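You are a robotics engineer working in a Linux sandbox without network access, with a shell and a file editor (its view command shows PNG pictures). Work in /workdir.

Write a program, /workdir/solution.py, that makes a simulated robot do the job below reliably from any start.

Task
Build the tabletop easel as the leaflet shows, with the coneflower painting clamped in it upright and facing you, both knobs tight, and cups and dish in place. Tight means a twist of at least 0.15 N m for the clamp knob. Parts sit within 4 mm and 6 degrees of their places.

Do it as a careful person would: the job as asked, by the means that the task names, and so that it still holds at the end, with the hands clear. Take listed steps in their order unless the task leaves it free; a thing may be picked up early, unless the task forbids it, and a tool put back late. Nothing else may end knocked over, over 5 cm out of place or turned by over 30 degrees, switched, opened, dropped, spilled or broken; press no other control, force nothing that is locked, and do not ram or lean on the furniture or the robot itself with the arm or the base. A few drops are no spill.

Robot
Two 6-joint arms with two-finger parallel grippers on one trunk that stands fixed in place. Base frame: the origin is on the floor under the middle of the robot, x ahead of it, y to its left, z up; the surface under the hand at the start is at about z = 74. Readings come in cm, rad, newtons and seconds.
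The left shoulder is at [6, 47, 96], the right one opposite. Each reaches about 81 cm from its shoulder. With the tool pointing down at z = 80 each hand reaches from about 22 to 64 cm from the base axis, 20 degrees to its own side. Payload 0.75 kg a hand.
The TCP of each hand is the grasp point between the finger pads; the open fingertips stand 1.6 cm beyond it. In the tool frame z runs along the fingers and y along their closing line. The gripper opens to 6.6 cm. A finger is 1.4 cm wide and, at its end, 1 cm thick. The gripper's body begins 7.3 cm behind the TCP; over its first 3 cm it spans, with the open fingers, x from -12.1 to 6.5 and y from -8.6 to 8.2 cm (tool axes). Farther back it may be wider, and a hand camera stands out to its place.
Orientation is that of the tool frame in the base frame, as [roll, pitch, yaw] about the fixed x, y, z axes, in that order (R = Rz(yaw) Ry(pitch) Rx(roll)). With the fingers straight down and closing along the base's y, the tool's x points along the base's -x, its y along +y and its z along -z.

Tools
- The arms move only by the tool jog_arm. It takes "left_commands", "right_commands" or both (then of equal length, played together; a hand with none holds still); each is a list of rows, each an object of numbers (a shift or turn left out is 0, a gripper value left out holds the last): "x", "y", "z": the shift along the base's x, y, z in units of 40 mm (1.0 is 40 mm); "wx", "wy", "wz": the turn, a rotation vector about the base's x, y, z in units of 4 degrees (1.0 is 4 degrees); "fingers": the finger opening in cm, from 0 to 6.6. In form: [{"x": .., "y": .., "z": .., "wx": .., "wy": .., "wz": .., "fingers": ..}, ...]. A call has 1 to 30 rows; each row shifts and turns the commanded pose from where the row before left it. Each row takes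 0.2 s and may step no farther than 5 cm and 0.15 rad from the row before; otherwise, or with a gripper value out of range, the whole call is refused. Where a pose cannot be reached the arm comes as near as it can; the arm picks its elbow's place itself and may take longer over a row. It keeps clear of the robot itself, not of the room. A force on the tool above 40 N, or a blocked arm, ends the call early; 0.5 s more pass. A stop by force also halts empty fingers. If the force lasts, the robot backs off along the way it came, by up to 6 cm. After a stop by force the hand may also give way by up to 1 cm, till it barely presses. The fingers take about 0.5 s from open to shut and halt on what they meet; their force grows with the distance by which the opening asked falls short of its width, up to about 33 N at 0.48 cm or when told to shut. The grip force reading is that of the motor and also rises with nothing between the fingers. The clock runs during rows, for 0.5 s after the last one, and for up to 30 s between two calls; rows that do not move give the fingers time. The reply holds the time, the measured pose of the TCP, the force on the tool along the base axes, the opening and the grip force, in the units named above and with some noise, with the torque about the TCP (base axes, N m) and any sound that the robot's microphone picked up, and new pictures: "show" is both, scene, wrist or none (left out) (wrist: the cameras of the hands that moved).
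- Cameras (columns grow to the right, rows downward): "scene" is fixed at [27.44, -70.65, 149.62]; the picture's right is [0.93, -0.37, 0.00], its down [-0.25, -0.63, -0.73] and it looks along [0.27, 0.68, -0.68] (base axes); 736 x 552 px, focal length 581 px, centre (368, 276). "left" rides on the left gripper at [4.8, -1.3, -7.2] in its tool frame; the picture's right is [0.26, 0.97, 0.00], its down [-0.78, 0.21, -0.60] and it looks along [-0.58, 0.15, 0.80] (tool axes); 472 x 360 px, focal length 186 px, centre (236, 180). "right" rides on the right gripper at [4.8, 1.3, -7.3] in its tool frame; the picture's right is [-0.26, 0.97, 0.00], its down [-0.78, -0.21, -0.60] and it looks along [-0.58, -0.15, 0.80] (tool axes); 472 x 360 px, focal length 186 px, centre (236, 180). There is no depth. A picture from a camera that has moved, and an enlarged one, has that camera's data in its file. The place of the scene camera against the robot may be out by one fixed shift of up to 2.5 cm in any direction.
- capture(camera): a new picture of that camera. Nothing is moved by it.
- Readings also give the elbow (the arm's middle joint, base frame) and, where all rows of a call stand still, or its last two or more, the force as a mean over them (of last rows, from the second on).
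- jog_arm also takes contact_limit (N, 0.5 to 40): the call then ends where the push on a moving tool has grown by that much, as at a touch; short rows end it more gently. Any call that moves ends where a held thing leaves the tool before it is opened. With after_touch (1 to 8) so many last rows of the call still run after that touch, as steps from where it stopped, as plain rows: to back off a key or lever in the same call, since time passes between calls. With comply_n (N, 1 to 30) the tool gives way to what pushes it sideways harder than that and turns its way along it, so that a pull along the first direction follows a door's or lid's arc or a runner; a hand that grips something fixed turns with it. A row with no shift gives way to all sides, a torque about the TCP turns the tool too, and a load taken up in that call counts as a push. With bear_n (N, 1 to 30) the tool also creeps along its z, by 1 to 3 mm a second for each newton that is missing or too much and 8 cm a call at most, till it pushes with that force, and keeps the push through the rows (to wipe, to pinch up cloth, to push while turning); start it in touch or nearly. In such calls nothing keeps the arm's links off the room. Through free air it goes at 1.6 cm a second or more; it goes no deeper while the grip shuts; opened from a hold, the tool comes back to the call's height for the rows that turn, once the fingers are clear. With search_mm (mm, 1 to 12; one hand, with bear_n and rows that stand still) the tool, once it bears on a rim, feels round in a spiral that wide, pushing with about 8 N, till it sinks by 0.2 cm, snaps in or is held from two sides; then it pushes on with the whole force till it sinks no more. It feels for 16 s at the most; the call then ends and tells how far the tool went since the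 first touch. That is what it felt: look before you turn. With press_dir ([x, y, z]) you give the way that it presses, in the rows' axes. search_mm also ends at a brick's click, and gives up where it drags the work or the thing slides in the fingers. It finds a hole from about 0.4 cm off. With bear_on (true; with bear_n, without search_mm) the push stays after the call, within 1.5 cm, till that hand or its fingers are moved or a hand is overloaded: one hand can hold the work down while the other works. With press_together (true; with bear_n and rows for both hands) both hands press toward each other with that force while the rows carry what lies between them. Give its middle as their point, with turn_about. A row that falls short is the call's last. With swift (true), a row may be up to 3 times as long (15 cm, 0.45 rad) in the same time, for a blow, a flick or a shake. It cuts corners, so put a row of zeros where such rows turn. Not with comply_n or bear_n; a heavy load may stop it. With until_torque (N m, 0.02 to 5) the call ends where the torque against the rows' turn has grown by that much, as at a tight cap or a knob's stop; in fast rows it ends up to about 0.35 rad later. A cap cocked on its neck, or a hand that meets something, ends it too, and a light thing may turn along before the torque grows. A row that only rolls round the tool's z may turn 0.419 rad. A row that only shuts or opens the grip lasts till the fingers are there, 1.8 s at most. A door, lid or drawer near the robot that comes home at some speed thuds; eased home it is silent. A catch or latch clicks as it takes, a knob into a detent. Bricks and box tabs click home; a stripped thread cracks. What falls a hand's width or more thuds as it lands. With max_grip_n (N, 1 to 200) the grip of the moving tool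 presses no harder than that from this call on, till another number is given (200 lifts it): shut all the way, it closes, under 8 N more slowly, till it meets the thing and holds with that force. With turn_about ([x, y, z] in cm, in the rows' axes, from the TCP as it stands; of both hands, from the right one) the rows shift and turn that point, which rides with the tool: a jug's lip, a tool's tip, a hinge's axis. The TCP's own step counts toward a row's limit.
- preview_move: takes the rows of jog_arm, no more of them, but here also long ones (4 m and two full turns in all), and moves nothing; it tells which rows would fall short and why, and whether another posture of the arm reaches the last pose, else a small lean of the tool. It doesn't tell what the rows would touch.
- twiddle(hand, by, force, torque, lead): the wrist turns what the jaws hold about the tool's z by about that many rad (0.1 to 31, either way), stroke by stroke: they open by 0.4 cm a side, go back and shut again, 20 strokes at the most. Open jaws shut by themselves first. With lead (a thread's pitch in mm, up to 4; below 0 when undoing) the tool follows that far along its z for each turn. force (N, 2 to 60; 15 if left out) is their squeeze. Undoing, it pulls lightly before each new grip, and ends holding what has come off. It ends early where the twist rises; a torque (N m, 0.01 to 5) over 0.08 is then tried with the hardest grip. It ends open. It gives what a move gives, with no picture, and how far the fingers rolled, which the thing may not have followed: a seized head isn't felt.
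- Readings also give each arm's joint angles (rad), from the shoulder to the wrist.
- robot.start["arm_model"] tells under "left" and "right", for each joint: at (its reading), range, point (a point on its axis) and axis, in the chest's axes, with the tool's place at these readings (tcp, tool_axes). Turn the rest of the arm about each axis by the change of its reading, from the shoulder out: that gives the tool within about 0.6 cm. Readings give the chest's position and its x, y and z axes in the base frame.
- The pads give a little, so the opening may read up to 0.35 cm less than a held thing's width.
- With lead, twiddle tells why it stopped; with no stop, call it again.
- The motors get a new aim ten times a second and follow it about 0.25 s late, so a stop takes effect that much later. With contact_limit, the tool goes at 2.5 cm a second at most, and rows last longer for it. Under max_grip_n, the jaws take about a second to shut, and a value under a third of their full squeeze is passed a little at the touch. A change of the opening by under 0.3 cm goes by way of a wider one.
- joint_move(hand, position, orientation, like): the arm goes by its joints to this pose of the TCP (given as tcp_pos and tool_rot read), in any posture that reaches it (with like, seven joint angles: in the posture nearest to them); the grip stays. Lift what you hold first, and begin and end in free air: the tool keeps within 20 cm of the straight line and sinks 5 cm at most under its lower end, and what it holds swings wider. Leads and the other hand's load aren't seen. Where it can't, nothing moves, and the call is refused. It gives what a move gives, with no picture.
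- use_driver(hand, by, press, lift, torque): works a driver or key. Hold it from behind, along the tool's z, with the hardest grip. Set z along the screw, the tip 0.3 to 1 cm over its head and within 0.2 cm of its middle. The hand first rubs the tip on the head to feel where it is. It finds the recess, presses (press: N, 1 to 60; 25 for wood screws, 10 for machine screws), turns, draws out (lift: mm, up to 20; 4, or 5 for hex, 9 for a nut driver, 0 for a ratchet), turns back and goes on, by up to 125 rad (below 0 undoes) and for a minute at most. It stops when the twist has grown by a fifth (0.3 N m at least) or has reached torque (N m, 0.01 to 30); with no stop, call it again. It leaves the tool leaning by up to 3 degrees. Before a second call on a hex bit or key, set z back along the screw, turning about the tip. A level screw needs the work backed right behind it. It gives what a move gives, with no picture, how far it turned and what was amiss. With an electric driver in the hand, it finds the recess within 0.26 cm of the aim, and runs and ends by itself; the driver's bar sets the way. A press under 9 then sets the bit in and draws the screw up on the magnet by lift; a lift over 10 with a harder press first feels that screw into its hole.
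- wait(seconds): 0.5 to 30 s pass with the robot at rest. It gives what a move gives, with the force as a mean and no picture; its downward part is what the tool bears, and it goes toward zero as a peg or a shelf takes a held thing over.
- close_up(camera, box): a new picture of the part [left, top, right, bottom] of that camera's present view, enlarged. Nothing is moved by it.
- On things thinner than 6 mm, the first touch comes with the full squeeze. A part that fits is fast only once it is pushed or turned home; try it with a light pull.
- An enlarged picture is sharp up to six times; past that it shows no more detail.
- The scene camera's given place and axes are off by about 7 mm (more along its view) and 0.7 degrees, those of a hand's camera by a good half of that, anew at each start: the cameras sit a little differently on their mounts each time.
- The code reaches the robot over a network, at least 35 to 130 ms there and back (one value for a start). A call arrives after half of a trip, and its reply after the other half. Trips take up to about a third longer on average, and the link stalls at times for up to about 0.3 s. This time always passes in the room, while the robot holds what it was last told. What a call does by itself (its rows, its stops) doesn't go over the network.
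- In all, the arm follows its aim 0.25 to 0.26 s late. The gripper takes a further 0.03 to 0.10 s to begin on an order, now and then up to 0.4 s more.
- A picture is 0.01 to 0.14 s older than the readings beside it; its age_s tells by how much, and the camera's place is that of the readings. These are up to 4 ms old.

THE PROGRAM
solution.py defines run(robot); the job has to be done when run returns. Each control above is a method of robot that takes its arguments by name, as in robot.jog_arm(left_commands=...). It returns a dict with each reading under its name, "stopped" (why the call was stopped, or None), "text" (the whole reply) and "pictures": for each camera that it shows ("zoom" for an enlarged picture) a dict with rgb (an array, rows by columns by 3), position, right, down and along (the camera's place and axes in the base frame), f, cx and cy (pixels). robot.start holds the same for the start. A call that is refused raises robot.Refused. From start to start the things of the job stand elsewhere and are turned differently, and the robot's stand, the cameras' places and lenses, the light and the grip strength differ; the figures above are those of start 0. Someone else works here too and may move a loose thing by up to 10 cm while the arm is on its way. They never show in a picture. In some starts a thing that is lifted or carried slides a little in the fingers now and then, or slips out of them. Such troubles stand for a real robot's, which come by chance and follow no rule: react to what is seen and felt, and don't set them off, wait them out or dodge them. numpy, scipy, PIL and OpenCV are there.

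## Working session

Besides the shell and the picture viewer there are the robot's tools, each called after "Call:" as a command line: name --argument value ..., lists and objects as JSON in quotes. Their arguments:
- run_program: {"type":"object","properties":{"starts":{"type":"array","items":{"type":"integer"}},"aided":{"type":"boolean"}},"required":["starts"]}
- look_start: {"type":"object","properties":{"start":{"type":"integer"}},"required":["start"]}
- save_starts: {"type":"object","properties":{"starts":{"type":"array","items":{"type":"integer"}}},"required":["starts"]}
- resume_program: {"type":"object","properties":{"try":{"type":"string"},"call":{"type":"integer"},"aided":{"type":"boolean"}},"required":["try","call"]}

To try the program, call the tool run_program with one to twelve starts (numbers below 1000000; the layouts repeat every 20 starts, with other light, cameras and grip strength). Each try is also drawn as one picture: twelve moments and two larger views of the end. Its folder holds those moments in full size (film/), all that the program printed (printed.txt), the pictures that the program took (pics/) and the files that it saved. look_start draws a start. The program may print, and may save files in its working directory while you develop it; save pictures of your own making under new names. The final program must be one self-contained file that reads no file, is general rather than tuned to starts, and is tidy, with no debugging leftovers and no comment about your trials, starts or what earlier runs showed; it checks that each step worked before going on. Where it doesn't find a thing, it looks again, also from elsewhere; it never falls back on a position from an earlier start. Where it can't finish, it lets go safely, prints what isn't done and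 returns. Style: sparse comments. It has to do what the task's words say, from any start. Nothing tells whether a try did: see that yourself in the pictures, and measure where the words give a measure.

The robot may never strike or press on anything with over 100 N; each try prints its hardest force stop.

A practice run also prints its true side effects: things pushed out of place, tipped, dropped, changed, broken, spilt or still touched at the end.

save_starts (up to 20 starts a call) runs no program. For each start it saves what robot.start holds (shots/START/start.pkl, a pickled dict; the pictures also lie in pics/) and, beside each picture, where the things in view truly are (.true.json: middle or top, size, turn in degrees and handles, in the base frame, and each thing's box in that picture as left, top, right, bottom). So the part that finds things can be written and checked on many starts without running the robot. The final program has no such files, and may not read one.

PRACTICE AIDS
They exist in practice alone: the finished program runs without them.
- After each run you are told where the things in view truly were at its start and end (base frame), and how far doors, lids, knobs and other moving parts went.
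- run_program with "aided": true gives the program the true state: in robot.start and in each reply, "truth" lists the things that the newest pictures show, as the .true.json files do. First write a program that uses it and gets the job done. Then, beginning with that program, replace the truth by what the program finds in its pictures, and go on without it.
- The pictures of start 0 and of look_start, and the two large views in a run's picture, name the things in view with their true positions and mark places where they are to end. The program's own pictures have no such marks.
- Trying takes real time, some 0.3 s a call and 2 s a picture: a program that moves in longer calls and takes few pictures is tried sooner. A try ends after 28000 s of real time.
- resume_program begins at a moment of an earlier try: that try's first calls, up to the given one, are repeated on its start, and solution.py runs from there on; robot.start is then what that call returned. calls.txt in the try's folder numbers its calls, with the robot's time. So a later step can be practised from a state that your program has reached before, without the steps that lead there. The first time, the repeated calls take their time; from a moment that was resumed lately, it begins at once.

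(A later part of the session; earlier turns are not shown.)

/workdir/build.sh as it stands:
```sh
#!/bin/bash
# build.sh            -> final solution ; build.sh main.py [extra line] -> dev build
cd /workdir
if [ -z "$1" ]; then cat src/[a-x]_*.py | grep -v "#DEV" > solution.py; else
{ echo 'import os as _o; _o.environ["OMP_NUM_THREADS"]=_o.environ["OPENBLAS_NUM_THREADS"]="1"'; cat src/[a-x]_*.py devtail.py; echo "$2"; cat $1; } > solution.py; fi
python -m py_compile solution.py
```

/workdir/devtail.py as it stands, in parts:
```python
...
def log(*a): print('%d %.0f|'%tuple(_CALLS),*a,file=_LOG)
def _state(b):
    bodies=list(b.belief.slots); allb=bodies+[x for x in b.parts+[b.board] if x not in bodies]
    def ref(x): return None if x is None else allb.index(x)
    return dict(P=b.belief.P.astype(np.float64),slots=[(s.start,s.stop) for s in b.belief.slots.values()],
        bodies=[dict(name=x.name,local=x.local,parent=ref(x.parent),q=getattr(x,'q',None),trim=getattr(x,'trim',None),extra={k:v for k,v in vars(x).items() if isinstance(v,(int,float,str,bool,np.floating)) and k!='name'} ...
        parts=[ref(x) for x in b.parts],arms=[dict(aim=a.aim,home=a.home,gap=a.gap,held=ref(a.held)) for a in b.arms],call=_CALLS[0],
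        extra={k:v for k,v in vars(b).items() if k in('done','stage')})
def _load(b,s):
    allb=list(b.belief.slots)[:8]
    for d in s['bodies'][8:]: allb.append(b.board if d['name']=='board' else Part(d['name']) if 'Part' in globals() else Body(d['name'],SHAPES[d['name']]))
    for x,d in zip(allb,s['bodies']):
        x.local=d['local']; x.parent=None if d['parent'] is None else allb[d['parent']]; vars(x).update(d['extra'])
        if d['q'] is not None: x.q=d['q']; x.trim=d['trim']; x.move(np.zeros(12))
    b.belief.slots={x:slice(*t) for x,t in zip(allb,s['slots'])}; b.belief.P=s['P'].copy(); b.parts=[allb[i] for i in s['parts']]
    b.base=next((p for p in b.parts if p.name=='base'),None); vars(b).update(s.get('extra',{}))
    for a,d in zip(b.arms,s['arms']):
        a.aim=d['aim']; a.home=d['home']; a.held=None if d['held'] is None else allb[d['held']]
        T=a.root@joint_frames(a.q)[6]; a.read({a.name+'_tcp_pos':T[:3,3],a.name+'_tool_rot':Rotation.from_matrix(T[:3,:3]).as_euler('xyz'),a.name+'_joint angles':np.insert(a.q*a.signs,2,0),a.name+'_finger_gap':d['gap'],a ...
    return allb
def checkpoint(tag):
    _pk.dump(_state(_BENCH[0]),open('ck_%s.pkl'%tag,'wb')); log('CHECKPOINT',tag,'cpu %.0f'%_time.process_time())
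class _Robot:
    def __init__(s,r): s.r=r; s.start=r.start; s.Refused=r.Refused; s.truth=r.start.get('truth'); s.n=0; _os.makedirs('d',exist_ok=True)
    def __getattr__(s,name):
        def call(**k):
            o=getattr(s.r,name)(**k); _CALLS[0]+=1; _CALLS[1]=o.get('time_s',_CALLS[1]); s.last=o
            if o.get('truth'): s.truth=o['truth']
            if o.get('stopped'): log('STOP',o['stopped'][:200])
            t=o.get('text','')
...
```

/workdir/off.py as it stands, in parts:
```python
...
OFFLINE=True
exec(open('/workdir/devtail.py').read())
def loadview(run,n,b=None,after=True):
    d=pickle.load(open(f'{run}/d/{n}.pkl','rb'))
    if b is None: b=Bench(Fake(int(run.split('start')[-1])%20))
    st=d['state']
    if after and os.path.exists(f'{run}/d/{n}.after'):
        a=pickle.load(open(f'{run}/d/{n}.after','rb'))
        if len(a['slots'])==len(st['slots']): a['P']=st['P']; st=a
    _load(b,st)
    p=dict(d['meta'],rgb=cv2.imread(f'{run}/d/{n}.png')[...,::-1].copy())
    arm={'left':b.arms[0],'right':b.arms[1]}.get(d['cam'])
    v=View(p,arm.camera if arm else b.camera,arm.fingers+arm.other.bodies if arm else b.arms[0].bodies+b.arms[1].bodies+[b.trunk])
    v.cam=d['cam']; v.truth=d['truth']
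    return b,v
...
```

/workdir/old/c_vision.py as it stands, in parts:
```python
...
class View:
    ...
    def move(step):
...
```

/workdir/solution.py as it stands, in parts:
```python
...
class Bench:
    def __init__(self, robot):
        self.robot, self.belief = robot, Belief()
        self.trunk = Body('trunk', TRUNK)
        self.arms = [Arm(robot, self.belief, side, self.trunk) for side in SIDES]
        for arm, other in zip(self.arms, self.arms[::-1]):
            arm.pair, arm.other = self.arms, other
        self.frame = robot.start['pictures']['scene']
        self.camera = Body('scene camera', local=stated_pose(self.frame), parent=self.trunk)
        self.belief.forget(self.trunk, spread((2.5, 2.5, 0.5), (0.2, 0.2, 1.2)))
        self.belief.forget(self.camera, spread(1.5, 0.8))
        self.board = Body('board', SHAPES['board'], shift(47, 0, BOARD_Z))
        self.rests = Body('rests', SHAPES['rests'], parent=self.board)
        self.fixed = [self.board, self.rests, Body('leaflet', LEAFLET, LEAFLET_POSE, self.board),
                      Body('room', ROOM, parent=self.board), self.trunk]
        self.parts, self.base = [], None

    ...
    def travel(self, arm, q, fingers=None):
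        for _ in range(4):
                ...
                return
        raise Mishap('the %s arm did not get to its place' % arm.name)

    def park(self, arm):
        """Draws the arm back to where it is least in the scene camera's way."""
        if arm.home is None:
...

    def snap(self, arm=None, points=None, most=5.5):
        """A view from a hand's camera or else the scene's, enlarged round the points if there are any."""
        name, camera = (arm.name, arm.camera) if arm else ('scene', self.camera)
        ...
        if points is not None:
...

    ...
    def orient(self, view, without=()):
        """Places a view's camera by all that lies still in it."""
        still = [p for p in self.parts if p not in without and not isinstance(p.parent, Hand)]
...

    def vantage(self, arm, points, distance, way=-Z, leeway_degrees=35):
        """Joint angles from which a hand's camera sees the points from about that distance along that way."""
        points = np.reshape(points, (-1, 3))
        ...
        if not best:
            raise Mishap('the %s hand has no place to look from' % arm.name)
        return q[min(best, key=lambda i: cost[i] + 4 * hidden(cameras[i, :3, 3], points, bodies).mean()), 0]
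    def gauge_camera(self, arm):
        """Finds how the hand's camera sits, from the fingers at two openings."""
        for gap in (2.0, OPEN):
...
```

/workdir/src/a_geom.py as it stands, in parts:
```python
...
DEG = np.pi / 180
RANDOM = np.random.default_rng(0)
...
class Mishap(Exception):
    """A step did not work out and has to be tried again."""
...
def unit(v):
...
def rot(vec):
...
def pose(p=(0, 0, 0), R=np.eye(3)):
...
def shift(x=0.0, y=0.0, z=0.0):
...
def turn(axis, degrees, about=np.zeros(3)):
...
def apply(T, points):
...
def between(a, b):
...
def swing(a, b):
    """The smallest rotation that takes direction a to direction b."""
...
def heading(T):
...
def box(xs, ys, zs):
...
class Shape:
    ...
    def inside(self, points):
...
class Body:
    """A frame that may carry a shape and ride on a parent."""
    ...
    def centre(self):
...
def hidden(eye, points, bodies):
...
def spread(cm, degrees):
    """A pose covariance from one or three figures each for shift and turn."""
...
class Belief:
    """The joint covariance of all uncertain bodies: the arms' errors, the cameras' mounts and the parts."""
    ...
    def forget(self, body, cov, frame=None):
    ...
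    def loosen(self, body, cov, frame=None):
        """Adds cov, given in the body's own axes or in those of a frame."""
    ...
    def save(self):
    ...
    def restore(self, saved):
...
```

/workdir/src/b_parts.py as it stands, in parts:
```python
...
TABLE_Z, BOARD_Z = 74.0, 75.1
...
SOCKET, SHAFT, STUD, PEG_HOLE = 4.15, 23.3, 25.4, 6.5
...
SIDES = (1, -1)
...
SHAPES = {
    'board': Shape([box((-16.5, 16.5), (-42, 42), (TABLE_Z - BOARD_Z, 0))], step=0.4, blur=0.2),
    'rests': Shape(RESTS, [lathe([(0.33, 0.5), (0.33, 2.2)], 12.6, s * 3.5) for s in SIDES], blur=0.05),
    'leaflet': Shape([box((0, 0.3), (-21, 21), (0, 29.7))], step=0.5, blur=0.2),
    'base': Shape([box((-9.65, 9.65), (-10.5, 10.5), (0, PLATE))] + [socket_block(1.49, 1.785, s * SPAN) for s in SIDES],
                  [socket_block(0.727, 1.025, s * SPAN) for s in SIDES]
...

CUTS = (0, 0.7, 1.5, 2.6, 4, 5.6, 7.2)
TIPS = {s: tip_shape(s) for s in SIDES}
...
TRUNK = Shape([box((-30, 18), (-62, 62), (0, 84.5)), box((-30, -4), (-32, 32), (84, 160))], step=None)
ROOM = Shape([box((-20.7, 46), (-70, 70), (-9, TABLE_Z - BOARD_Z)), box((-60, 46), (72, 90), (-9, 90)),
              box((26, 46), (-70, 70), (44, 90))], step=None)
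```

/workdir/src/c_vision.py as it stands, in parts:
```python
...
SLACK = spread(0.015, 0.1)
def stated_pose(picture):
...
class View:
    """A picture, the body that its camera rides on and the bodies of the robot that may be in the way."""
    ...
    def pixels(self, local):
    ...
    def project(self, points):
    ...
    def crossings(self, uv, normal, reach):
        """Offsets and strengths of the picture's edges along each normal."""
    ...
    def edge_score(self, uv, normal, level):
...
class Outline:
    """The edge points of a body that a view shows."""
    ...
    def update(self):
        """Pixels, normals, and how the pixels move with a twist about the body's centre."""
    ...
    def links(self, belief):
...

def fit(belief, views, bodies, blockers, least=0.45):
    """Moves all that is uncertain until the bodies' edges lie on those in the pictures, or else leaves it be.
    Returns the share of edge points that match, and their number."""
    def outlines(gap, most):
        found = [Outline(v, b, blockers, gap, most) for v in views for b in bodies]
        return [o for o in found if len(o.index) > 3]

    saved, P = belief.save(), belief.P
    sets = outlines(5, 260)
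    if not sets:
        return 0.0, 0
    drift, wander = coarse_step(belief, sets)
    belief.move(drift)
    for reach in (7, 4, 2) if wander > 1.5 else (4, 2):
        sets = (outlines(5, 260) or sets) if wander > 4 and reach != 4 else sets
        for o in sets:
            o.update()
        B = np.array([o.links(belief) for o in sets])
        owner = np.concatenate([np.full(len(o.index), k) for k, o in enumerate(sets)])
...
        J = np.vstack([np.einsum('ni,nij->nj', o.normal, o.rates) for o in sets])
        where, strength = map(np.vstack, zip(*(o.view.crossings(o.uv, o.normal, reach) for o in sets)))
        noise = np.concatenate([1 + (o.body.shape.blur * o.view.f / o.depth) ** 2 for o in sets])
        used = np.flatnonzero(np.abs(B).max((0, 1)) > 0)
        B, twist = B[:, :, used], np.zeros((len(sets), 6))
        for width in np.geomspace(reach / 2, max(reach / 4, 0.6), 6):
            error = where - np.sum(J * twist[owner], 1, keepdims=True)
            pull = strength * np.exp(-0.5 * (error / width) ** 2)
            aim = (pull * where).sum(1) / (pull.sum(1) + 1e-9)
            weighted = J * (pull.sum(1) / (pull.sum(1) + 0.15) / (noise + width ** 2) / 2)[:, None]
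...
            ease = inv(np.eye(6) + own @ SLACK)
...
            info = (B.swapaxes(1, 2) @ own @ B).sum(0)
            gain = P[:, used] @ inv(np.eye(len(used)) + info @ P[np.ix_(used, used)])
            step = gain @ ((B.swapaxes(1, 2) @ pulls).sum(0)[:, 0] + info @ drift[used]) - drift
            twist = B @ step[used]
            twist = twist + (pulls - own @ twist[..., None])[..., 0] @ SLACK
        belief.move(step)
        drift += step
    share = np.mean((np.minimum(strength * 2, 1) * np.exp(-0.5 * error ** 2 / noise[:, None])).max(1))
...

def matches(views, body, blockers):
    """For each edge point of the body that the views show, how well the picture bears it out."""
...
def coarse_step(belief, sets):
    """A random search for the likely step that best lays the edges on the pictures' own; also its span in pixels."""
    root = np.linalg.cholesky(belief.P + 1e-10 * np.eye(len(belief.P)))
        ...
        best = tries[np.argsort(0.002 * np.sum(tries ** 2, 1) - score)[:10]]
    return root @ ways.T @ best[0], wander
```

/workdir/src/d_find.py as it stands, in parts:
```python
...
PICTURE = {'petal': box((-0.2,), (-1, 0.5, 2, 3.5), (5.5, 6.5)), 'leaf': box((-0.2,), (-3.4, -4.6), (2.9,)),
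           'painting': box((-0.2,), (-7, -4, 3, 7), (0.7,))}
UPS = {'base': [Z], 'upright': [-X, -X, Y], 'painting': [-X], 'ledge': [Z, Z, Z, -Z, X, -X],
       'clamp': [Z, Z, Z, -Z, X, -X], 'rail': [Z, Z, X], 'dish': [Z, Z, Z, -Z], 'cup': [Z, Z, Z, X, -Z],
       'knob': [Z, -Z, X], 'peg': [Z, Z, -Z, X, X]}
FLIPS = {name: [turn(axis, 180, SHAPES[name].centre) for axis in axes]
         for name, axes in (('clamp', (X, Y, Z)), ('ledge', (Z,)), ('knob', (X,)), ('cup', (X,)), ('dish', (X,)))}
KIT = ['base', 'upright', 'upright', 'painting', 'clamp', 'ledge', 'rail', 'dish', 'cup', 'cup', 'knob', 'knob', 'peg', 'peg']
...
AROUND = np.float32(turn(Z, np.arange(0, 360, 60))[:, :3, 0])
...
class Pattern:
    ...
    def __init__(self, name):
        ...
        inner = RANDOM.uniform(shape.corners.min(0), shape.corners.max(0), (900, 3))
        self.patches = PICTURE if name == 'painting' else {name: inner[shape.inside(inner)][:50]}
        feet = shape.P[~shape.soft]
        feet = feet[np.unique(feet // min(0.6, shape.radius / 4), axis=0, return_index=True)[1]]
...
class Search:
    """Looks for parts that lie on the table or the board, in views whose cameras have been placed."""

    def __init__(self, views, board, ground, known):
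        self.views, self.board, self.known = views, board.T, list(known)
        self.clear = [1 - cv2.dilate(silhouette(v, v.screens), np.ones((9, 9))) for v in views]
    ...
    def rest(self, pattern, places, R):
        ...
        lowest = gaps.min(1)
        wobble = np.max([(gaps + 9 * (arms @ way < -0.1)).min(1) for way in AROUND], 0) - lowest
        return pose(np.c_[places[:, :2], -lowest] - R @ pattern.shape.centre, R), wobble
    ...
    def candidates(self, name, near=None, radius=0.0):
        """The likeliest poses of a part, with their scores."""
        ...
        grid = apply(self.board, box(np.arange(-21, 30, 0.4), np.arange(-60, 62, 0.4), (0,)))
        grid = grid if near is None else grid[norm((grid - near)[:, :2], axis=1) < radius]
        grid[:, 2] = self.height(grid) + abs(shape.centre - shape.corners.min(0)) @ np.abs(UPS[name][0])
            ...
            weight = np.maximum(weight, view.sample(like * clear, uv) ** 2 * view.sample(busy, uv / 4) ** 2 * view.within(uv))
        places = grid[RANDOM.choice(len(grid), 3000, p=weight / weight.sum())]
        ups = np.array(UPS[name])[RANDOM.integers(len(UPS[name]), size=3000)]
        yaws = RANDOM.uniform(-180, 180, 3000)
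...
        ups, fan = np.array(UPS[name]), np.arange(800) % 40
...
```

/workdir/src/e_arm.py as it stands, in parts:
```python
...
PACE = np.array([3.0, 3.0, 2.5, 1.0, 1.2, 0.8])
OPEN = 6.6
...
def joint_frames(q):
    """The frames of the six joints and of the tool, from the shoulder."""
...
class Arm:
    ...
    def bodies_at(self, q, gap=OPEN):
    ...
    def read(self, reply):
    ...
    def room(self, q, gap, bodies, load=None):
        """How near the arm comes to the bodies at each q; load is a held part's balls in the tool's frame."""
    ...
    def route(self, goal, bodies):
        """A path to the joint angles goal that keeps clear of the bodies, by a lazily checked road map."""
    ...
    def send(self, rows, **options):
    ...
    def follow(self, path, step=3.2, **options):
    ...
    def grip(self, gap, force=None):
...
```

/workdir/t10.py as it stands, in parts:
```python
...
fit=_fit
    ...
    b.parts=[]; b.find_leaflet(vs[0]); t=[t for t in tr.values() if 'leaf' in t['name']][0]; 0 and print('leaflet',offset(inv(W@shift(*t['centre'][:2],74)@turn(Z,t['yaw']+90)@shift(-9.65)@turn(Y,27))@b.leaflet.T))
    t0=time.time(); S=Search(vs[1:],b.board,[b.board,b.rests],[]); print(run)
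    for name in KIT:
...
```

```bash
cd /workdir; grep -B9 'MISSING upright\|err 5.2' v/o1.txt | cut -c1-130;  grep -B4 'MISSING' v/o.txt | cut -c1-130; python - <<'E'
import cv2
a=cv2.imread('v/det_8.png'); b=cv2.imread('v/det_0.png')
import numpy as np
cv2.imwrite('v/a.png',np.vstack([a[552:],np.hstack([b[:552,736:],b[552:,:736]])]))
E
```

```text
runs/011_start1
0 0|     base 0.45 2601 0.85 1040 [ 0. -0.  1.] [44.2 -6.1 78.2]
0 0|     upright 0.34 1256 0.89 556 [-1.   -0.   -0.01] [48.   8.9 76.6]
0 0|     upright 0.32 1129 0.53 86 [-0.93 -0.35  0.  ] [48.1 13.6 76.4]
0 0|     upright 0.28 857 0.59 118 [-0.36  0.93 -0.01] [47.9  9.  76.8]
0 0|     upright 0.27 757 0.57 90 [-0.32  0.95  0.01] [47.6 14.1 76.9]
0 0|     upright 0.31 1140 0.53 87 [-0.93 -0.36  0.01] [48.1 13.6 76.4]
0 0|     upright 0.23 756 0.57 89 [-0.32  0.95 -0.01] [47.9 14.  76.9]
0 0|     upright 0.22 1171 0.49 47 [-0.93  0.36 -0.  ] [46.  13.6 76.4]
  MISSING upright
--
0 0|     base 0.33 2426 0.82 908 [0. 0. 1.] [39.4 -0.9 78.2]
0 0|     upright 0.37 1008 0.86 412 [-1.    0.02  0.  ] [43.2 18.9 76.6]
0 0|     upright 0.36 994 0.81 357 [-1.    0.03  0.04] [43.2 14.1 76.3]
0 0|     upright 0.34 956 0.83 364 [-1.   -0.03 -0.  ] [41.2 13.9 76.6]
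0 0|     upright 0.34 985 0.84 388 [-1.   -0.02 -0.  ] [41.1 18.8 76.7]
0 0|     upright 0.39 753 0.86 308 [-0.17  0.98 -0.07] [38.  14.8 76.9]
0 0|     upright 0.35 966 0.58 128 [-0.92 -0.39  0.04] [43.1 14.9 76.9]
0 0|     upright 0.33 918 0.27 -168 [-0.96  0.28 -0.  ] [39.2 14.8 76.6]
0 0|     upright 0.33 1004 0.53 80 [0.41 0.91 0.01] [42.9 13.7 76.9]
  upright   [0.39 0.35 0.33 0.33] err 5.21 dz 0.31 up [-0.17  0.98 -0.07] tilt 90 yaw 84 0 8.2s
0 0|     cup 0.17 71 0.00 -32 [-0.02  0.01 -1.  ] [65.1 44.5 75.9]
0 0|     cup 0.16 166 0.28 -28 [ 0.02  0.13 -0.99] [69.7 15.8 75.7]
0 0|     cup 0.14 354 0.14 -108 [0.01 0.01 1.  ] [70.8 16.4 75.8]
0 0|     cup 0.14 369 0.18 -99 [0. 0. 1.] [67.4 10.1 76.9]
  MISSING cup
--
0 0|     knob 0.32 248 0.50 12 [ 0.07  0.01 -1.  ] [ 61.1 -30.6  76.1]
0 0|     peg 0.34 122 0.93 58 [0.02 0.01 1.  ] [ 55.8 -36.   76.9]
0 0|     peg 0.20 156 0.32 -21 [ 0.28 -0.27  0.92] [ 65.3 -12.8  76.6]
0 0|     peg 0.15 230 0.34 -25 [ 0.97 -0.18  0.16] [ 65.1 -11.6  75.9]
  MISSING peg
--
0 0|     cup 0.18 270 0.13 -85 [0. 0. 1.] [67.5 40.  75.8]
0 0|     cup 0.16 116 0.15 -34 [1.   0.02 0.01] [66.5 58.4 76.1]
0 0|     cup 0.14 592 0.23 -128 [0.38 0.42 0.82] [62.6  7.  77.9]
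0 0|     cup 0.13 464 0.19 -119 [-0. -0.  1.] [62.6  5.  76.9]
  MISSING cup
```

View /workdir/v/a.png

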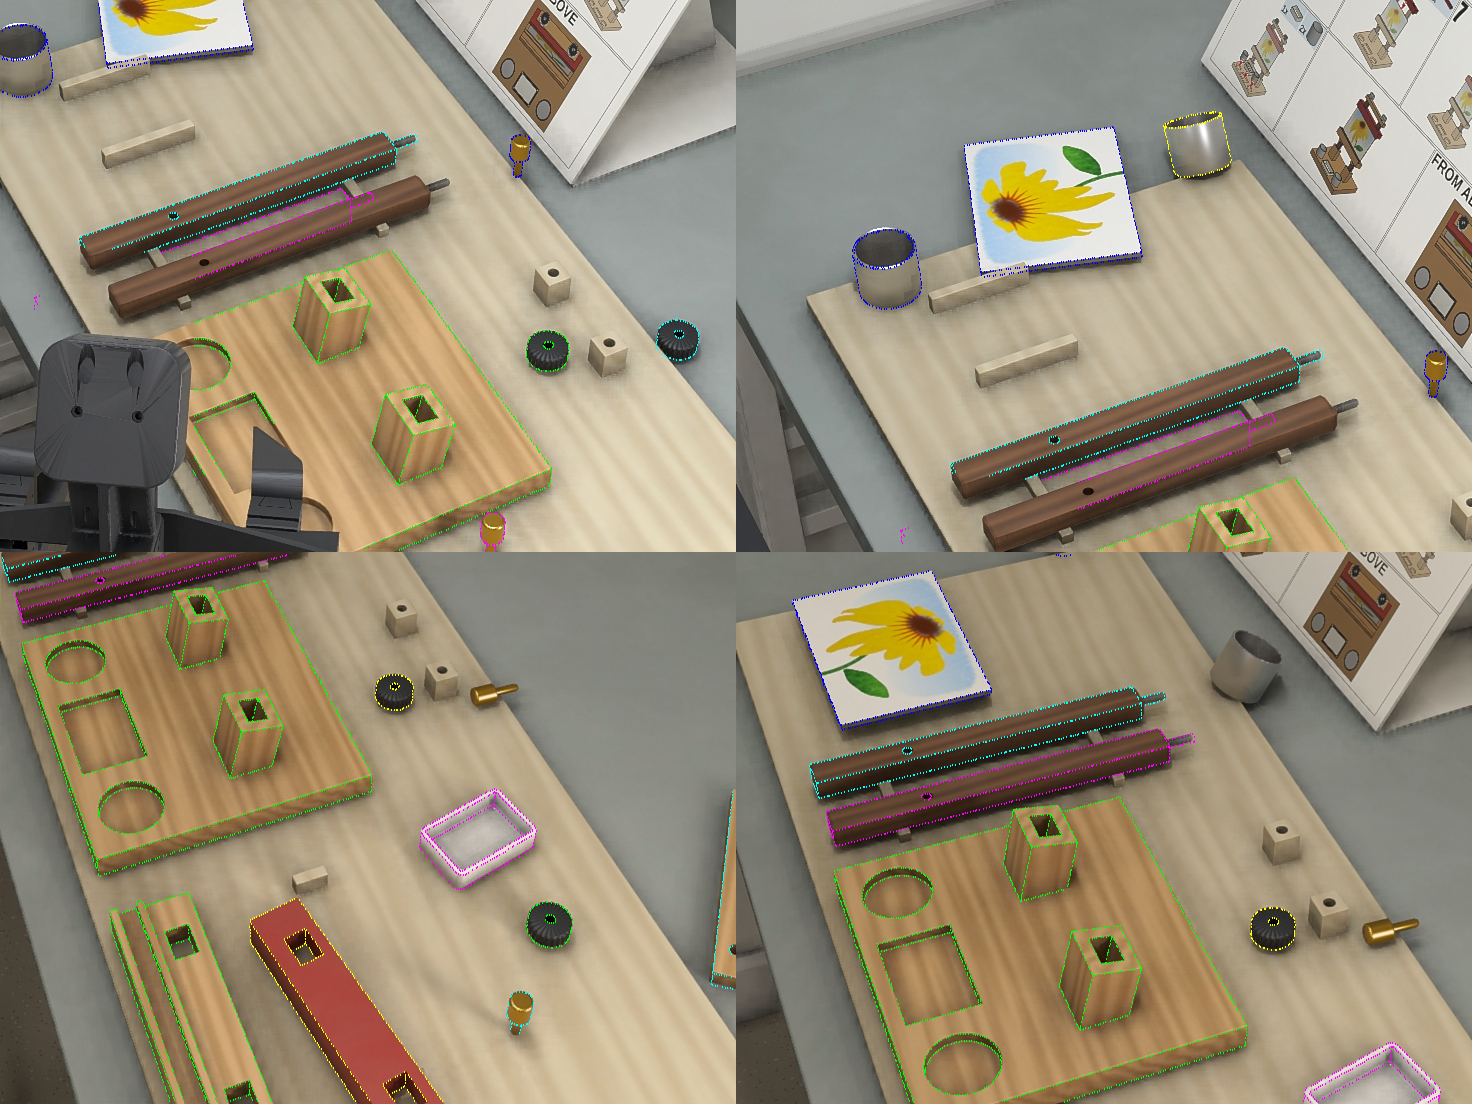

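```bash
cd /workdir; python - <<'E'
p='/workdir/src/c_vision.py'; s=open(p).read()
a=s.index("def fit("); b=s.index("def matches(")
s=s[:a]+'''def fit(belief, views, bodies, blockers, least=0.45):
    """Moves all that is uncertain until the bodies' edges lie on those in the pictures, or else leaves it be.
    Returns the share of edge points that match, and their number."""
    def outlines():
        found = [Outline(v, b, blockers) for v in views for b in bodies]
        return [o for o in found if len(o.index) > 3]

    saved, sets, results = belief.save(), outlines(), []
    if not sets:
        return 0.0, 0
    leap, leaps, wander = coarse_step(belief, sets)
    for drift in (leap, 0 * leap) if leaps > 1.5 else (leap,):
        belief.move(drift)
        fitted = sets
        for reach in (7, 4, 2) if wander > 1.5 else (4, 2):
            fitted = (outlines() or fitted) if wander > 4 and reach != 4 and drift.any() else fitted
            step, share, P = fine_step(belief, fitted, drift, reach)
            belief.move(step)
            drift = drift + step
        belief.P = (P + P.T) / 2
        odds = drift @ np.linalg.solve(saved[0] + 1e-10 * np.eye(len(P)), drift)
        results.append((share - 0.003 * odds, share, sum(len(o.index) for o in fitted), belief.save()))
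        belief.restore(saved)
    _, share, count, best = max(results, key=first)
    if share >= least:
        belief.restore(best)
    return share, count


def fine_step(belief, sets, drift, reach):
    """The step that best lays the edge points on the edges within reach pixels; the share that match; the covariance."""
    for o in sets:
        o.update()
    P, B = belief.P, np.array([o.links(belief) for o in sets])
    owner = np.concatenate([np.full(len(o.index), k) for k, o in enumerate(sets)])
    starts = np.flatnonzero(np.diff(owner, prepend=-1))
    J = np.vstack([np.einsum('ni,nij->nj', o.normal, o.rates) for o in sets])
    where, strength = map(np.vstack, zip(*(o.view.crossings(o.uv, o.normal, reach) for o in sets)))
    noise = np.concatenate([1 + (o.body.shape.blur * o.view.f / o.depth) ** 2 for o in sets])
    used = np.flatnonzero(np.abs(B).max((0, 1)) > 0)
    B, twist = B[:, :, used], np.zeros((len(sets), 6))
    for width in np.geomspace(reach / 2, max(reach / 4, 0.6), 6):
        error = where - np.sum(J * twist[owner], 1, keepdims=True)
        pull = strength * np.exp(-0.5 * (error / width) ** 2)
        aim = (pull * where).sum(1) / (pull.sum(1) + 1e-9)
        weighted = J * (pull.sum(1) / (pull.sum(1) + 0.15) / (noise + width ** 2) / 2)[:, None]
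        own = np.add.reduceat(weighted[:, :, None] * J[:, None], starts)
        ease = inv(np.eye(6) + own @ SLACK)
        own, pulls = ease @ own, ease @ np.add.reduceat(weighted * aim[:, None], starts)[..., None]
        info = (B.swapaxes(1, 2) @ own @ B).sum(0)
        gain = P[:, used] @ inv(np.eye(len(used)) + info @ P[np.ix_(used, used)])
        step = gain @ ((B.swapaxes(1, 2) @ pulls).sum(0)[:, 0] + info @ drift[used]) - drift
        twist = B @ step[used]
        twist = twist + (pulls - own @ twist[..., None])[..., 0] @ SLACK
    share = np.mean((np.minimum(strength * 2, 1) * np.exp(-0.5 * error ** 2 / noise[:, None])).max(1))
    return step, share, P - gain @ info @ P[used]


'''+s[b:]
s=s.replace('''    """A random search for the likely step that best lays the edges on the pictures' own; also its span in pixels."""''','''    """A random search for the likely step that best lays the edges on the pictures' own.
    Also returns by how many pixels it moves them, and by how many they might have been off."""''')
s=s.replace("    return root @ ways.T @ best[0], wander","    return root @ ways.T @ best[0], np.sqrt(2 * np.mean((flat @ ways.T @ best[0]) ** 2)), wander")
open(p,'w').write(s)
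p='/workdir/src/d_find.py'; s=open(p).read()
s=s.replace("""        self.patches = PICTURE if name == 'painting' else {name: inner[shape.inside(inner)][:50]}
""","""        inner = inner[shape.inside(inner)]
        self.patches = PICTURE if name == 'painting' else {name: inner[:50]}
        self.weight = inner.mean(0) - shape.centre if name == 'peg' else np.zeros(3)
""")
s=s.replace("""        wobble = np.max([(gaps + 9 * (arms @ way < -0.1)).min(1) for way in AROUND], 0) - lowest""","""        arms -= np.float32(R @ pattern.weight)[:, None]
        wobble = np.max([(gaps + 9 * (arms @ way < -0.1)).min(1) for way in AROUND], 0) - lowest""")
s=s.replace("""        R = turn(Z, yaws)[:, :3, :3] @ swing(ups, Z)""","""        tilts = RANDOM.normal(size=(count, 3)) * (1, 1, 0) * RANDOM.choice((0, 0.9 * (name != 'base')), (count, 1)) / max(shape.radius, 2.5)
        R = rot(tilts) @ turn(Z, yaws)[:, :3, :3] @ swing(ups, Z)""")
s=s.replace("""        places = grid[RANDOM.choice(len(grid), 3000,""","""        count = 5000 if near is None else 2000
        places = grid[RANDOM.choice(len(grid), count,""").replace("size=3000","size=count").replace("180, 3000)","180, count)")
s=s.replace("""        grid = grid if near is None else""","""        grid = grid[(np.abs(apply(inv(self.leaflet), grid)[:, 1]) > 20) | (apply(inv(self.leaflet), grid)[:, 0] < 0)]
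        grid = grid if near is None else""")
s=s.replace("def __init__(self, views, board, ground, known):\n        self.views, self.board, self.known = views, board.T, list(known)","def __init__(self, views, board, leaflet, ground, known):\n        self.views, self.board, self.leaflet, self.known = views, board.T, leaflet.T, list(known)")
open(p,'w').write(s)
E
sed -i 's/Search(vs\[1:\],b.board,/Search(vs[1:],b.board,b.leaflet,/' t10.py
(python t10.py runs/011_start{14,1,8,13} > v/o1.txt & python t10.py runs/011_start{0,10,17} > v/o.txt; wait) 2>&1 | grep -v Warn; cat v/o1.txt v/o.txt | grep -v '|' | cut -c1-120
```

```text
runs/011_start14
  time 32
runs/011_start1
  clamp     [0.4  0.28 0.26 0.22] err 0.29 dz 0.26 up [-0.21  0.01  0.98] tilt 12 yaw 68 67 11.6s
  time 20
runs/011_start8
  painting  [0.51 0.18 0.16 0.15] err 0.27 dz 0.28 up [-0.99  0.1  -0.03] tilt 6 yaw 168 162 8.8s
  time 21
runs/011_start13
  upright   [0.35 0.32 0.32 0.25] err 2.17 dz 0.02 up [-0.98 -0.21 -0.  ] tilt 90 yaw 168 0 7.6s
  rail      [0.42 0.34 0.29 0.27] err 0.17 dz -0.11 up [-0.25  0.02  0.97] tilt 0 yaw 180 0 14.7s
  MISSING peg
  time 21
runs/011_start0
  rail      [0.43 0.39 0.28 0.21] err 0.25 dz -0.01 up [0.14 0.   0.99] tilt 0 yaw -39 141 15.4s
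  time 23
runs/011_start10
  base      [0.44 0.2  0.16 0.16] err 0.30 dz -0.08 up [-0. -0.  1.] tilt 0 yaw -95 266 3.2s
  clamp     [0.34 0.33 0.31 0.3 ] err 0.28 dz -0.31 up [-0.01  0.01  1.  ] tilt 0 yaw 0 0 15.0s
  time 26
runs/011_start17
  clamp     [0.32 0.31 0.27 0.27] err 0.24 dz 0.31 up [0.02 0.02 1.  ] tilt 0 yaw 0 0 10.7s
  dish      [0.53 0.51 0.46 0.45] err 0.39 dz -0.71 up [-0.09 -0.06  0.99] tilt 8 yaw -52 -53 16.3s
  time 24
```

```bash
cd /workdir
mkdir -p old/v1; cp src/* devtail.py off.py old/v1/
cat > src/f_bench.py <<'E'


# ---------------------------------------------------------------- the bench and looking at it

class Part(Body):
    def __init__(self, name):
        super().__init__(name, SHAPES[name])
        self.found = self.known = self.placed = False

    @property
    def held(self):
        return isinstance(self.parent, Hand)

    @property
    def corners(self):
        return apply(self.T, self.shape.corners)


class Bench:
    def __init__(self, robot):
        self.robot, self.belief = robot, Belief()
        self.trunk = Body('trunk', TRUNK)
        self.arms = [Arm(robot, self.belief, side, self.trunk) for side in SIDES]
        for arm, other in zip(self.arms, self.arms[::-1]):
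            arm.pair, arm.other = self.arms, other
        self.camera = Body('scene camera', local=stated_pose(robot.start['pictures']['scene']), parent=self.trunk)
        self.belief.forget(self.trunk, spread((2.5, 2.5, 0.5), (0.2, 0.2, 1.2)))
        self.belief.forget(self.camera, spread(1.5, 0.8))
        self.board = Body('board', SHAPES['board'], shift(47, 0, BOARD_Z))
        self.rests = Body('rests', SHAPES['rests'], parent=self.board)
        self.leaflet = Body('leaflet', SHAPES['leaflet'], shift(23, 35, TABLE_Z - BOARD_Z) @ turn(Y, 27), self.board)
        self.fixed = [self.board, self.rests, self.leaflet, Body('room', ROOM, parent=self.board), self.trunk]
        self.kit = [Part(name) for name in KIT]
        self.base = self.kit[0]
        for body in [self.leaflet] + self.kit:
            self.belief.forget(body, spread(0, 0))

    @property
    def parts(self):
        return [p for p in self.kit if p.found]

    def blockers(self):
        return self.fixed[:3] + self.parts

    def obstacles(self, arm, without=()):
        return self.fixed + arm.other.bodies + [p for p in self.parts if p is not arm.held and p not in without]

    def travel(self, arm, q, fingers=None):
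        for _ in range(4):
            arm.follow(arm.route(q, self.obstacles(arm)), fingers=fingers)
            if np.abs(arm.q - q).max() < 0.08:
                return
        raise Mishap('the %s arm did not get to its place' % arm.name)

    def park(self, arm):
        """Draws the arm back to where it is least in the scene camera's way."""
        if arm.home is None:
            homes = np.array([(yaw * arm.side, *fold) for yaw in (0, 0.3, -0.5, 0.7, -1.0, 1.2, 1.6)
                              for fold in ((-1.0, 2.15, 0, 1.3, 0), (-1.1, 2.5, 0, 0.5, 0), (-0.6, 0.9, 0, 0.6, 0))])
            points = apply(self.board.T, box(np.arange(-20, 25, 4), np.arange(-46, 50, 4), (1, 20)))
            covered = [hidden(self.camera.T[:3, 3], points, arm.bodies_at(q)).mean() for q in homes]
            cost = covered + 0.0003 * np.arange(len(homes)) + (arm.room(homes, OPEN, self.fixed) < 2.9)
            arm.home = homes[np.argmin(cost)]
        if norm(arm.q - arm.home) > 0.2:
            self.travel(arm, arm.home)

    def screens(self, arm=None):
        return arm.fingers + arm.other.bodies if arm else self.arms[0].bodies + self.arms[1].bodies + [self.trunk]

    def pixels(self, arm, points):
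        """Where the points lie in the whole picture of a hand's camera or the scene's, as shares of its size."""
        whole, camera = self.robot.start['pictures'][arm.name if arm else 'scene'], arm.camera if arm else self.camera
        local = apply(inv(camera.T), points)
        return whole['f'] * local[:, :2] / np.maximum(local[:, 2:], 0.1) / whole['rgb'].shape[1::-1] + 0.5

    def shows(self, arm, points, without=()):
        """The share of the points that a hand's camera or the scene's can see."""
        eye = (arm.camera if arm else self.camera).T[:3, 3]
        covered = hidden(eye, points, self.screens(arm) + [b for b in self.blockers() if b not in without])
        return np.mean(~covered & np.all(np.abs(self.pixels(arm, points) - 0.5) < 0.48, 1))

    def snap(self, arm=None, points=None, most=5.5):
        """A view from a hand's camera or else the scene's, enlarged round the points if there are any."""
        if points is None:
            return self.crop(arm)
        uv = np.clip(self.pixels(arm, points), 0, 1)
        return self.crop(arm, (uv.min(0) + uv.max(0)) / 2, max(np.ptp(uv, axis=0).max() * 1.15, 1 / most))

    def crop(self, arm, middle=None, share=1.0):
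        name = arm.name if arm else 'scene'
        if share < 0.85:
            corner, size = np.clip(middle - share / 2, 0, 1 - share), self.robot.start['pictures'][name]['rgb'].shape[1::-1]
            reply = self.robot.close_up(camera=name, box=[int(v) for v in np.r_[corner * size, (corner + share) * size]])
        else:
            reply = self.robot.capture(camera=name)
        return View(reply['pictures']['zoom' if share < 0.85 else name], arm.camera if arm else self.camera, self.screens(arm))

    def tiles(self):
        """Enlarged scene views that cover the table."""
        uv = self.pixels(None, apply(self.board.T, box(np.arange(-20, 29, 4), np.arange(-48, 53, 4), (-1, 3))))
        uv, views = uv[np.all((uv > 0) & (uv < 1), 1)], []
        middles = box(*[np.linspace(0.2, 0.8, 13)] * 2, (0,))[:, :2]
        while len(uv):
            inside = np.abs(uv - middles[:, None]).max(2) < 0.2001
            best = np.argmax(inside.sum(1) * inside[:, np.argmax(norm(uv - uv.mean(0), axis=1))])
            views.append(self.crop(None, middles[best], 0.43))
            uv = uv[~inside[best]]
        return views

    def fit(self, views, bodies, least=0.45):
        return fit(self.belief, views, bodies, self.blockers(), least)[0] >= least

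    def borne_out(self, views, part):
        """How well the views bear out the part's pose; None if they hardly show it."""
        match = matches(views, part, self.blockers())
        return match.mean() if len(match) > 20 else None

    def orient(self, view, without=()):
        """Places a view's camera by all that lies still in it."""
        return self.fit([view], [self.board, self.rests] + [p for p in self.parts if p not in without and not p.held], 0.35)

    def unsettle(self, part, cm):
        """Allows for the part having stirred by about that much."""
        half, middle = np.ptp(part.shape.corners, axis=0) / 2, part.T @ pose(part.shape.centre)
        if part.held:
            self.belief.loosen(part, spread((cm, 0.1 * cm, cm), (3 * cm, 12 * cm, 2 * cm)), part.parent.T @ pose(PAD))
        elif part is self.base:
            self.belief.loosen(part, spread((cm, cm, 0.003), (0.01, 0.01, 6 * cm)), middle)
        else:
            self.belief.loosen(part, spread(0.7 * cm, cm / np.sqrt(half @ half - half ** 2) / DEG), middle)

    def vantage(self, arm, points, distance, way=-Z, leeway_degrees=35):
        """Joint angles from which a hand's camera sees the points from about that distance along that way."""
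        points = np.reshape(points, (-1, 3))
        sights = unit(unit(way) + RANDOM.normal(size=(700, 3)) * leeway_degrees * DEG / 2)
        ranges = distance * RANDOM.uniform(0.85, 1.25, 700)
        R = rot(sights * RANDOM.uniform(-np.pi, np.pi, (700, 1))) @ swing(unit((0, -0.3, 1)), sights)
        cameras = pose(points.mean(0) - sights * ranges[:, None], R)
        bodies = self.obstacles(arm)
        cost, q = arm.reach((cameras @ inv(arm.camera.local))[:, None], OPEN, bodies, 2.0)
        cost += 0.25 * norm((q[:, 0] - arm.q) * PACE, axis=1) + (between(sights, way) / leeway_degrees) ** 2
        best = [i for i in np.argsort(np.nan_to_num(cost, nan=np.inf))[:25] if np.isfinite(cost[i])]
        if not best:
            raise Mishap('the %s hand has no place to look from' % arm.name)
        return q[min(best, key=lambda i: cost[i] + 4 * hidden(cameras[i, :3, 3], points, bodies).mean()), 0]

    def find_board(self):
        view = self.snap()
        outlines = [Outline(view, body, [self.board], 8) for body in (self.board, self.rests)]
        shifts = box(np.arange(-14, 14.1, 0.7), np.arange(-20, 20.1, 0.7), (0,))
        score = sum(weight * view.edge_score(view.project(apply(o.body.T, o.body.shape.P[o.index]) + shifts[:, None]),
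                                             o.normal, 2).mean(1) for o, weight in zip(outlines, (1, 0.3)))
        self.board.local = pose(shifts[np.argmax(score)]) @ self.board.local
        if not self.orient(view):
            raise Mishap('the board was not found')
        self.belief.loosen(self.leaflet, spread((3, 4, 0.05), (0.1, 0.7, 4)), pose(self.leaflet.T[:3, 3]))
        found = any(self.fit([view], [self.leaflet], 0.55) for _ in range(4))
        self.leaflet.local = shift(-1.5 if found else -4) @ self.leaflet.local
        self.belief.forget(self.leaflet, spread(0, 0))

    def adopt(self, part, poses, views):
        """Fits the part from each of these poses, then turned over, and keeps what the views bear out best."""
        before, results = self.belief.save(), []

        def weigh(T, favour):
            part.local, part.parent, part.found = T, None, True
            self.belief.forget(part, spread(0.03, 0.1))
            self.unsettle(part, 0.25)
            self.fit(views, [part], 0.3)
            match = matches(views, part, self.blockers())
            log('   ',part.name,'%.2f'%favour,len(match),'%.2f %.0f'%(np.sum(match)/(len(match)+1e-9),np.sum(match-.45)),part.T[2,:3].round(2),part.centre.round(1)) #DEV
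            if len(match) > 12:
                results.append((favour * np.sum(match - 0.45), match.mean(), part.T, favour, self.belief.save()))
            self.belief.restore(before)

        for T, favour in poses:
            weigh(T, favour)
        _, share, T, favour, _ = max(results, key=first, default=[0] * 5)
        for flip in FLIPS.get(part.name, ()) if share > 0.45 else ():
            weigh(T @ flip, favour * (0.8 if (T @ flip)[2, :3] @ UPS[part.name][0] < -0.5 else 1))
        _, share, _, _, best = max(results, key=first, default=[0] * 5)
        if share > 0.58:
            self.belief.restore(best)
        return share > 0.58

    def seek(self, parts, views, near=None):
        """Looks for these parts in the views."""
        ground = [self.board, self.rests] + [self.base] * (self.base.placed and self.base.found)
        search = Search(views, self.board, self.leaflet, ground, [p for p in self.parts if p not in ground])
        for part in parts:
            for _ in range(2):
                poses, scores = search.candidates(part.name, near, 14)
                if self.adopt(part, [(T, s) for T, s in zip(poses, scores) if s > max(0.65 * scores[0], 0.12)], views):
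                    search.known.append(part)
                    part.known, sight = False, unit(part.centre - views[0].camera.T[:3, 3])
                    if part is not self.base:
                        self.belief.loosen(part, spread((0, 0, 0.35), 0), pose(part.centre, swing(Z, sight)))
                    break

    def survey(self):
        """Checks that the loose parts lie where they were thought to, and finds those that don't."""
        for arm in self.arms:
            self.park(arm)
        views = self.tiles()
        for view in views:
            self.orient(view)
        for part in self.parts:
            if not part.held and part.parent is None:
                self.unsettle(part, 0.1)
                self.fit(views, [part], 0.55)
                part.found = (self.borne_out(views, part) or 1) > 0.55
        self.seek([p for p in self.kit if not p.found], views)

    def scan(self, arm, places):
        """Looks at these places on the board with a hand's camera, for the parts that are still missing too."""
        for x, y in places:
            self.travel(arm, self.vantage(arm, apply(self.board.T, (x, y * arm.side, 0)), 34), OPEN)
            view = self.snap(arm)
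            if self.orient(view) and len(self.parts) < len(self.kit):
                self.seek([p for p in self.kit if not p.found], [view])

    def gauge_camera(self, arm):
        """Finds how the hand's camera sits, from the fingers at two openings."""
        for gap in (2.0, OPEN):
            arm.grip(gap)
            arm.send([{}])
            view = self.snap(arm)
            view.screens = arm.tips
            fit(self.belief, [view], arm.tips, [])

    def get_bearings(self):
        for arm in self.arms:
            self.park(arm)
        self.find_board()
        for arm in self.arms:
            arm.home = None
        self.survey()
        for arm in self.arms:
            self.gauge_camera(arm)
            self.scan(arm, ((-8, 8), (14, 10), (12, 32), (-8, 30)))
            self.park(arm)
E
python - <<'E'
p='/workdir/src/d_find.py'; s=open(p).read()
s=s.replace("KIT = [","FLIPS['upright'] = [turn(Y, 180, Z * SHAFT / 2) @ turn(Z, 180), turn(Z, 90)]\nKIT = [")
open(p,'w').write(s)
p='/workdir/src/b_parts.py'; s=open(p).read()
s=s.replace("CUTS = (0,","PAD = np.array((0.3, 0, 1.0))\nCUTS = (0,")
open(p,'w').write(s)
p='/workdir/devtail.py'; s=open(p).read()
a=s.index("def _state"); b=s.index("def checkpoint")
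s=s[:a]+'''def _state(b):
    allb=list(b.belief.slots)+[b.board]
    def ref(x): return None if x is None else allb.index(x)
    return dict(P=b.belief.P.copy(),
        bodies=[dict(name=x.name,local=x.local,parent=ref(x.parent),q=getattr(x,'q',None),trim=getattr(x,'trim',None),extra={k:v for k,v in vars(x).items() if isinstance(v,(int,float,str,bool,np.floating,np.bool_,np.integer)) and k!='name'}) for x in allb],
        arms=[dict(aim=a.aim,home=a.home,gap=a.gap,held=ref(a.held),extra={k:v for k,v in vars(a).items() if k in('width','pressing','closing')}) for a in b.arms],call=_CALLS[0],
        extra={k:v for k,v in vars(b).items() if k in('done','stage')})
def _load(b,s):
    allb=list(b.belief.slots)+[b.board]
    for x,d in zip(allb,s['bodies']):
        x.local=d['local']; x.parent=None if d['parent'] is None else allb[d['parent']]; vars(x).update(d['extra'])
        if d['q'] is not None: x.q=d['q']; x.trim=d['trim']; x.move(np.zeros(12))
    if s['P'] is not None: b.belief.P=s['P'].copy()
    vars(b).update(s.get('extra',{}))
    for a,d in zip(b.arms,s['arms']):
        a.aim=d['aim']; a.home=d['home']; a.held=None if d['held'] is None else allb[d['held']]; vars(a).update(d['extra'])
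        T=a.root@joint_frames(a.q)[6]; a.read({a.name+'_tcp_pos':T[:3,3],a.name+'_tool_rot':Rotation.from_matrix(T[:3,:3]).as_euler('xyz'),a.name+'_joint angles':np.insert(a.q*a.signs,2,0),a.name+'_finger_gap':d['gap'],a.name+'_force':[0,0,0]})
    return allb
TN={'easel base':'base','easel upright':'upright','easel ledge':'ledge','stop peg':'peg','water cup':'cup','coneflower painting':'painting','top clamp':'clamp','head rail':'rail','porcelain dish':'dish','clamp knob':'knob'}
def versus(b,truth):
    tb=[t for t in truth if t['name']=='easel board']
    if not tb: return
    W=b.board.T@inv(shift(*tb[0]['centre'][:2],BOARD_Z)@turn(Z,tb[0]['yaw']+90))
    for p in b.kit:
        c=[(norm(apply(W,t['centre'])-p.centre),t) for t in truth if TN.get(t['name'])==p.name]
        if not p.found: log('VS',p.name,'MISSING')
        elif c: e,t=min(c,key=first); log('VS %-8s'%p.name,'err',p.centre-apply(W,t['centre']),'up',p.T[2,:3],'tilt',t['tilt'],'yaw %.0f %.0f'%(heading(p.T),t['yaw']+90),'BAD' if e>.35 else '')
'''+s[b:]
open(p,'w').write(s)
p='/workdir/off.py'; s=open(p).read()
s=s.replace("        if len(a['slots'])==len(st['slots']): a['P']=st['P']; st=a","        a['P']=st['P']; st=a")
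open(p,'w').write(s)
E
cat > exp1.py <<'E'
def run(robot):
    robot=_Robot(robot); b=Bench(robot)
    b.get_bearings()
    versus(b,robot.start['truth'])
    checkpoint('seen')
E
./build.sh exp1.py
```

```text
(no output)
```

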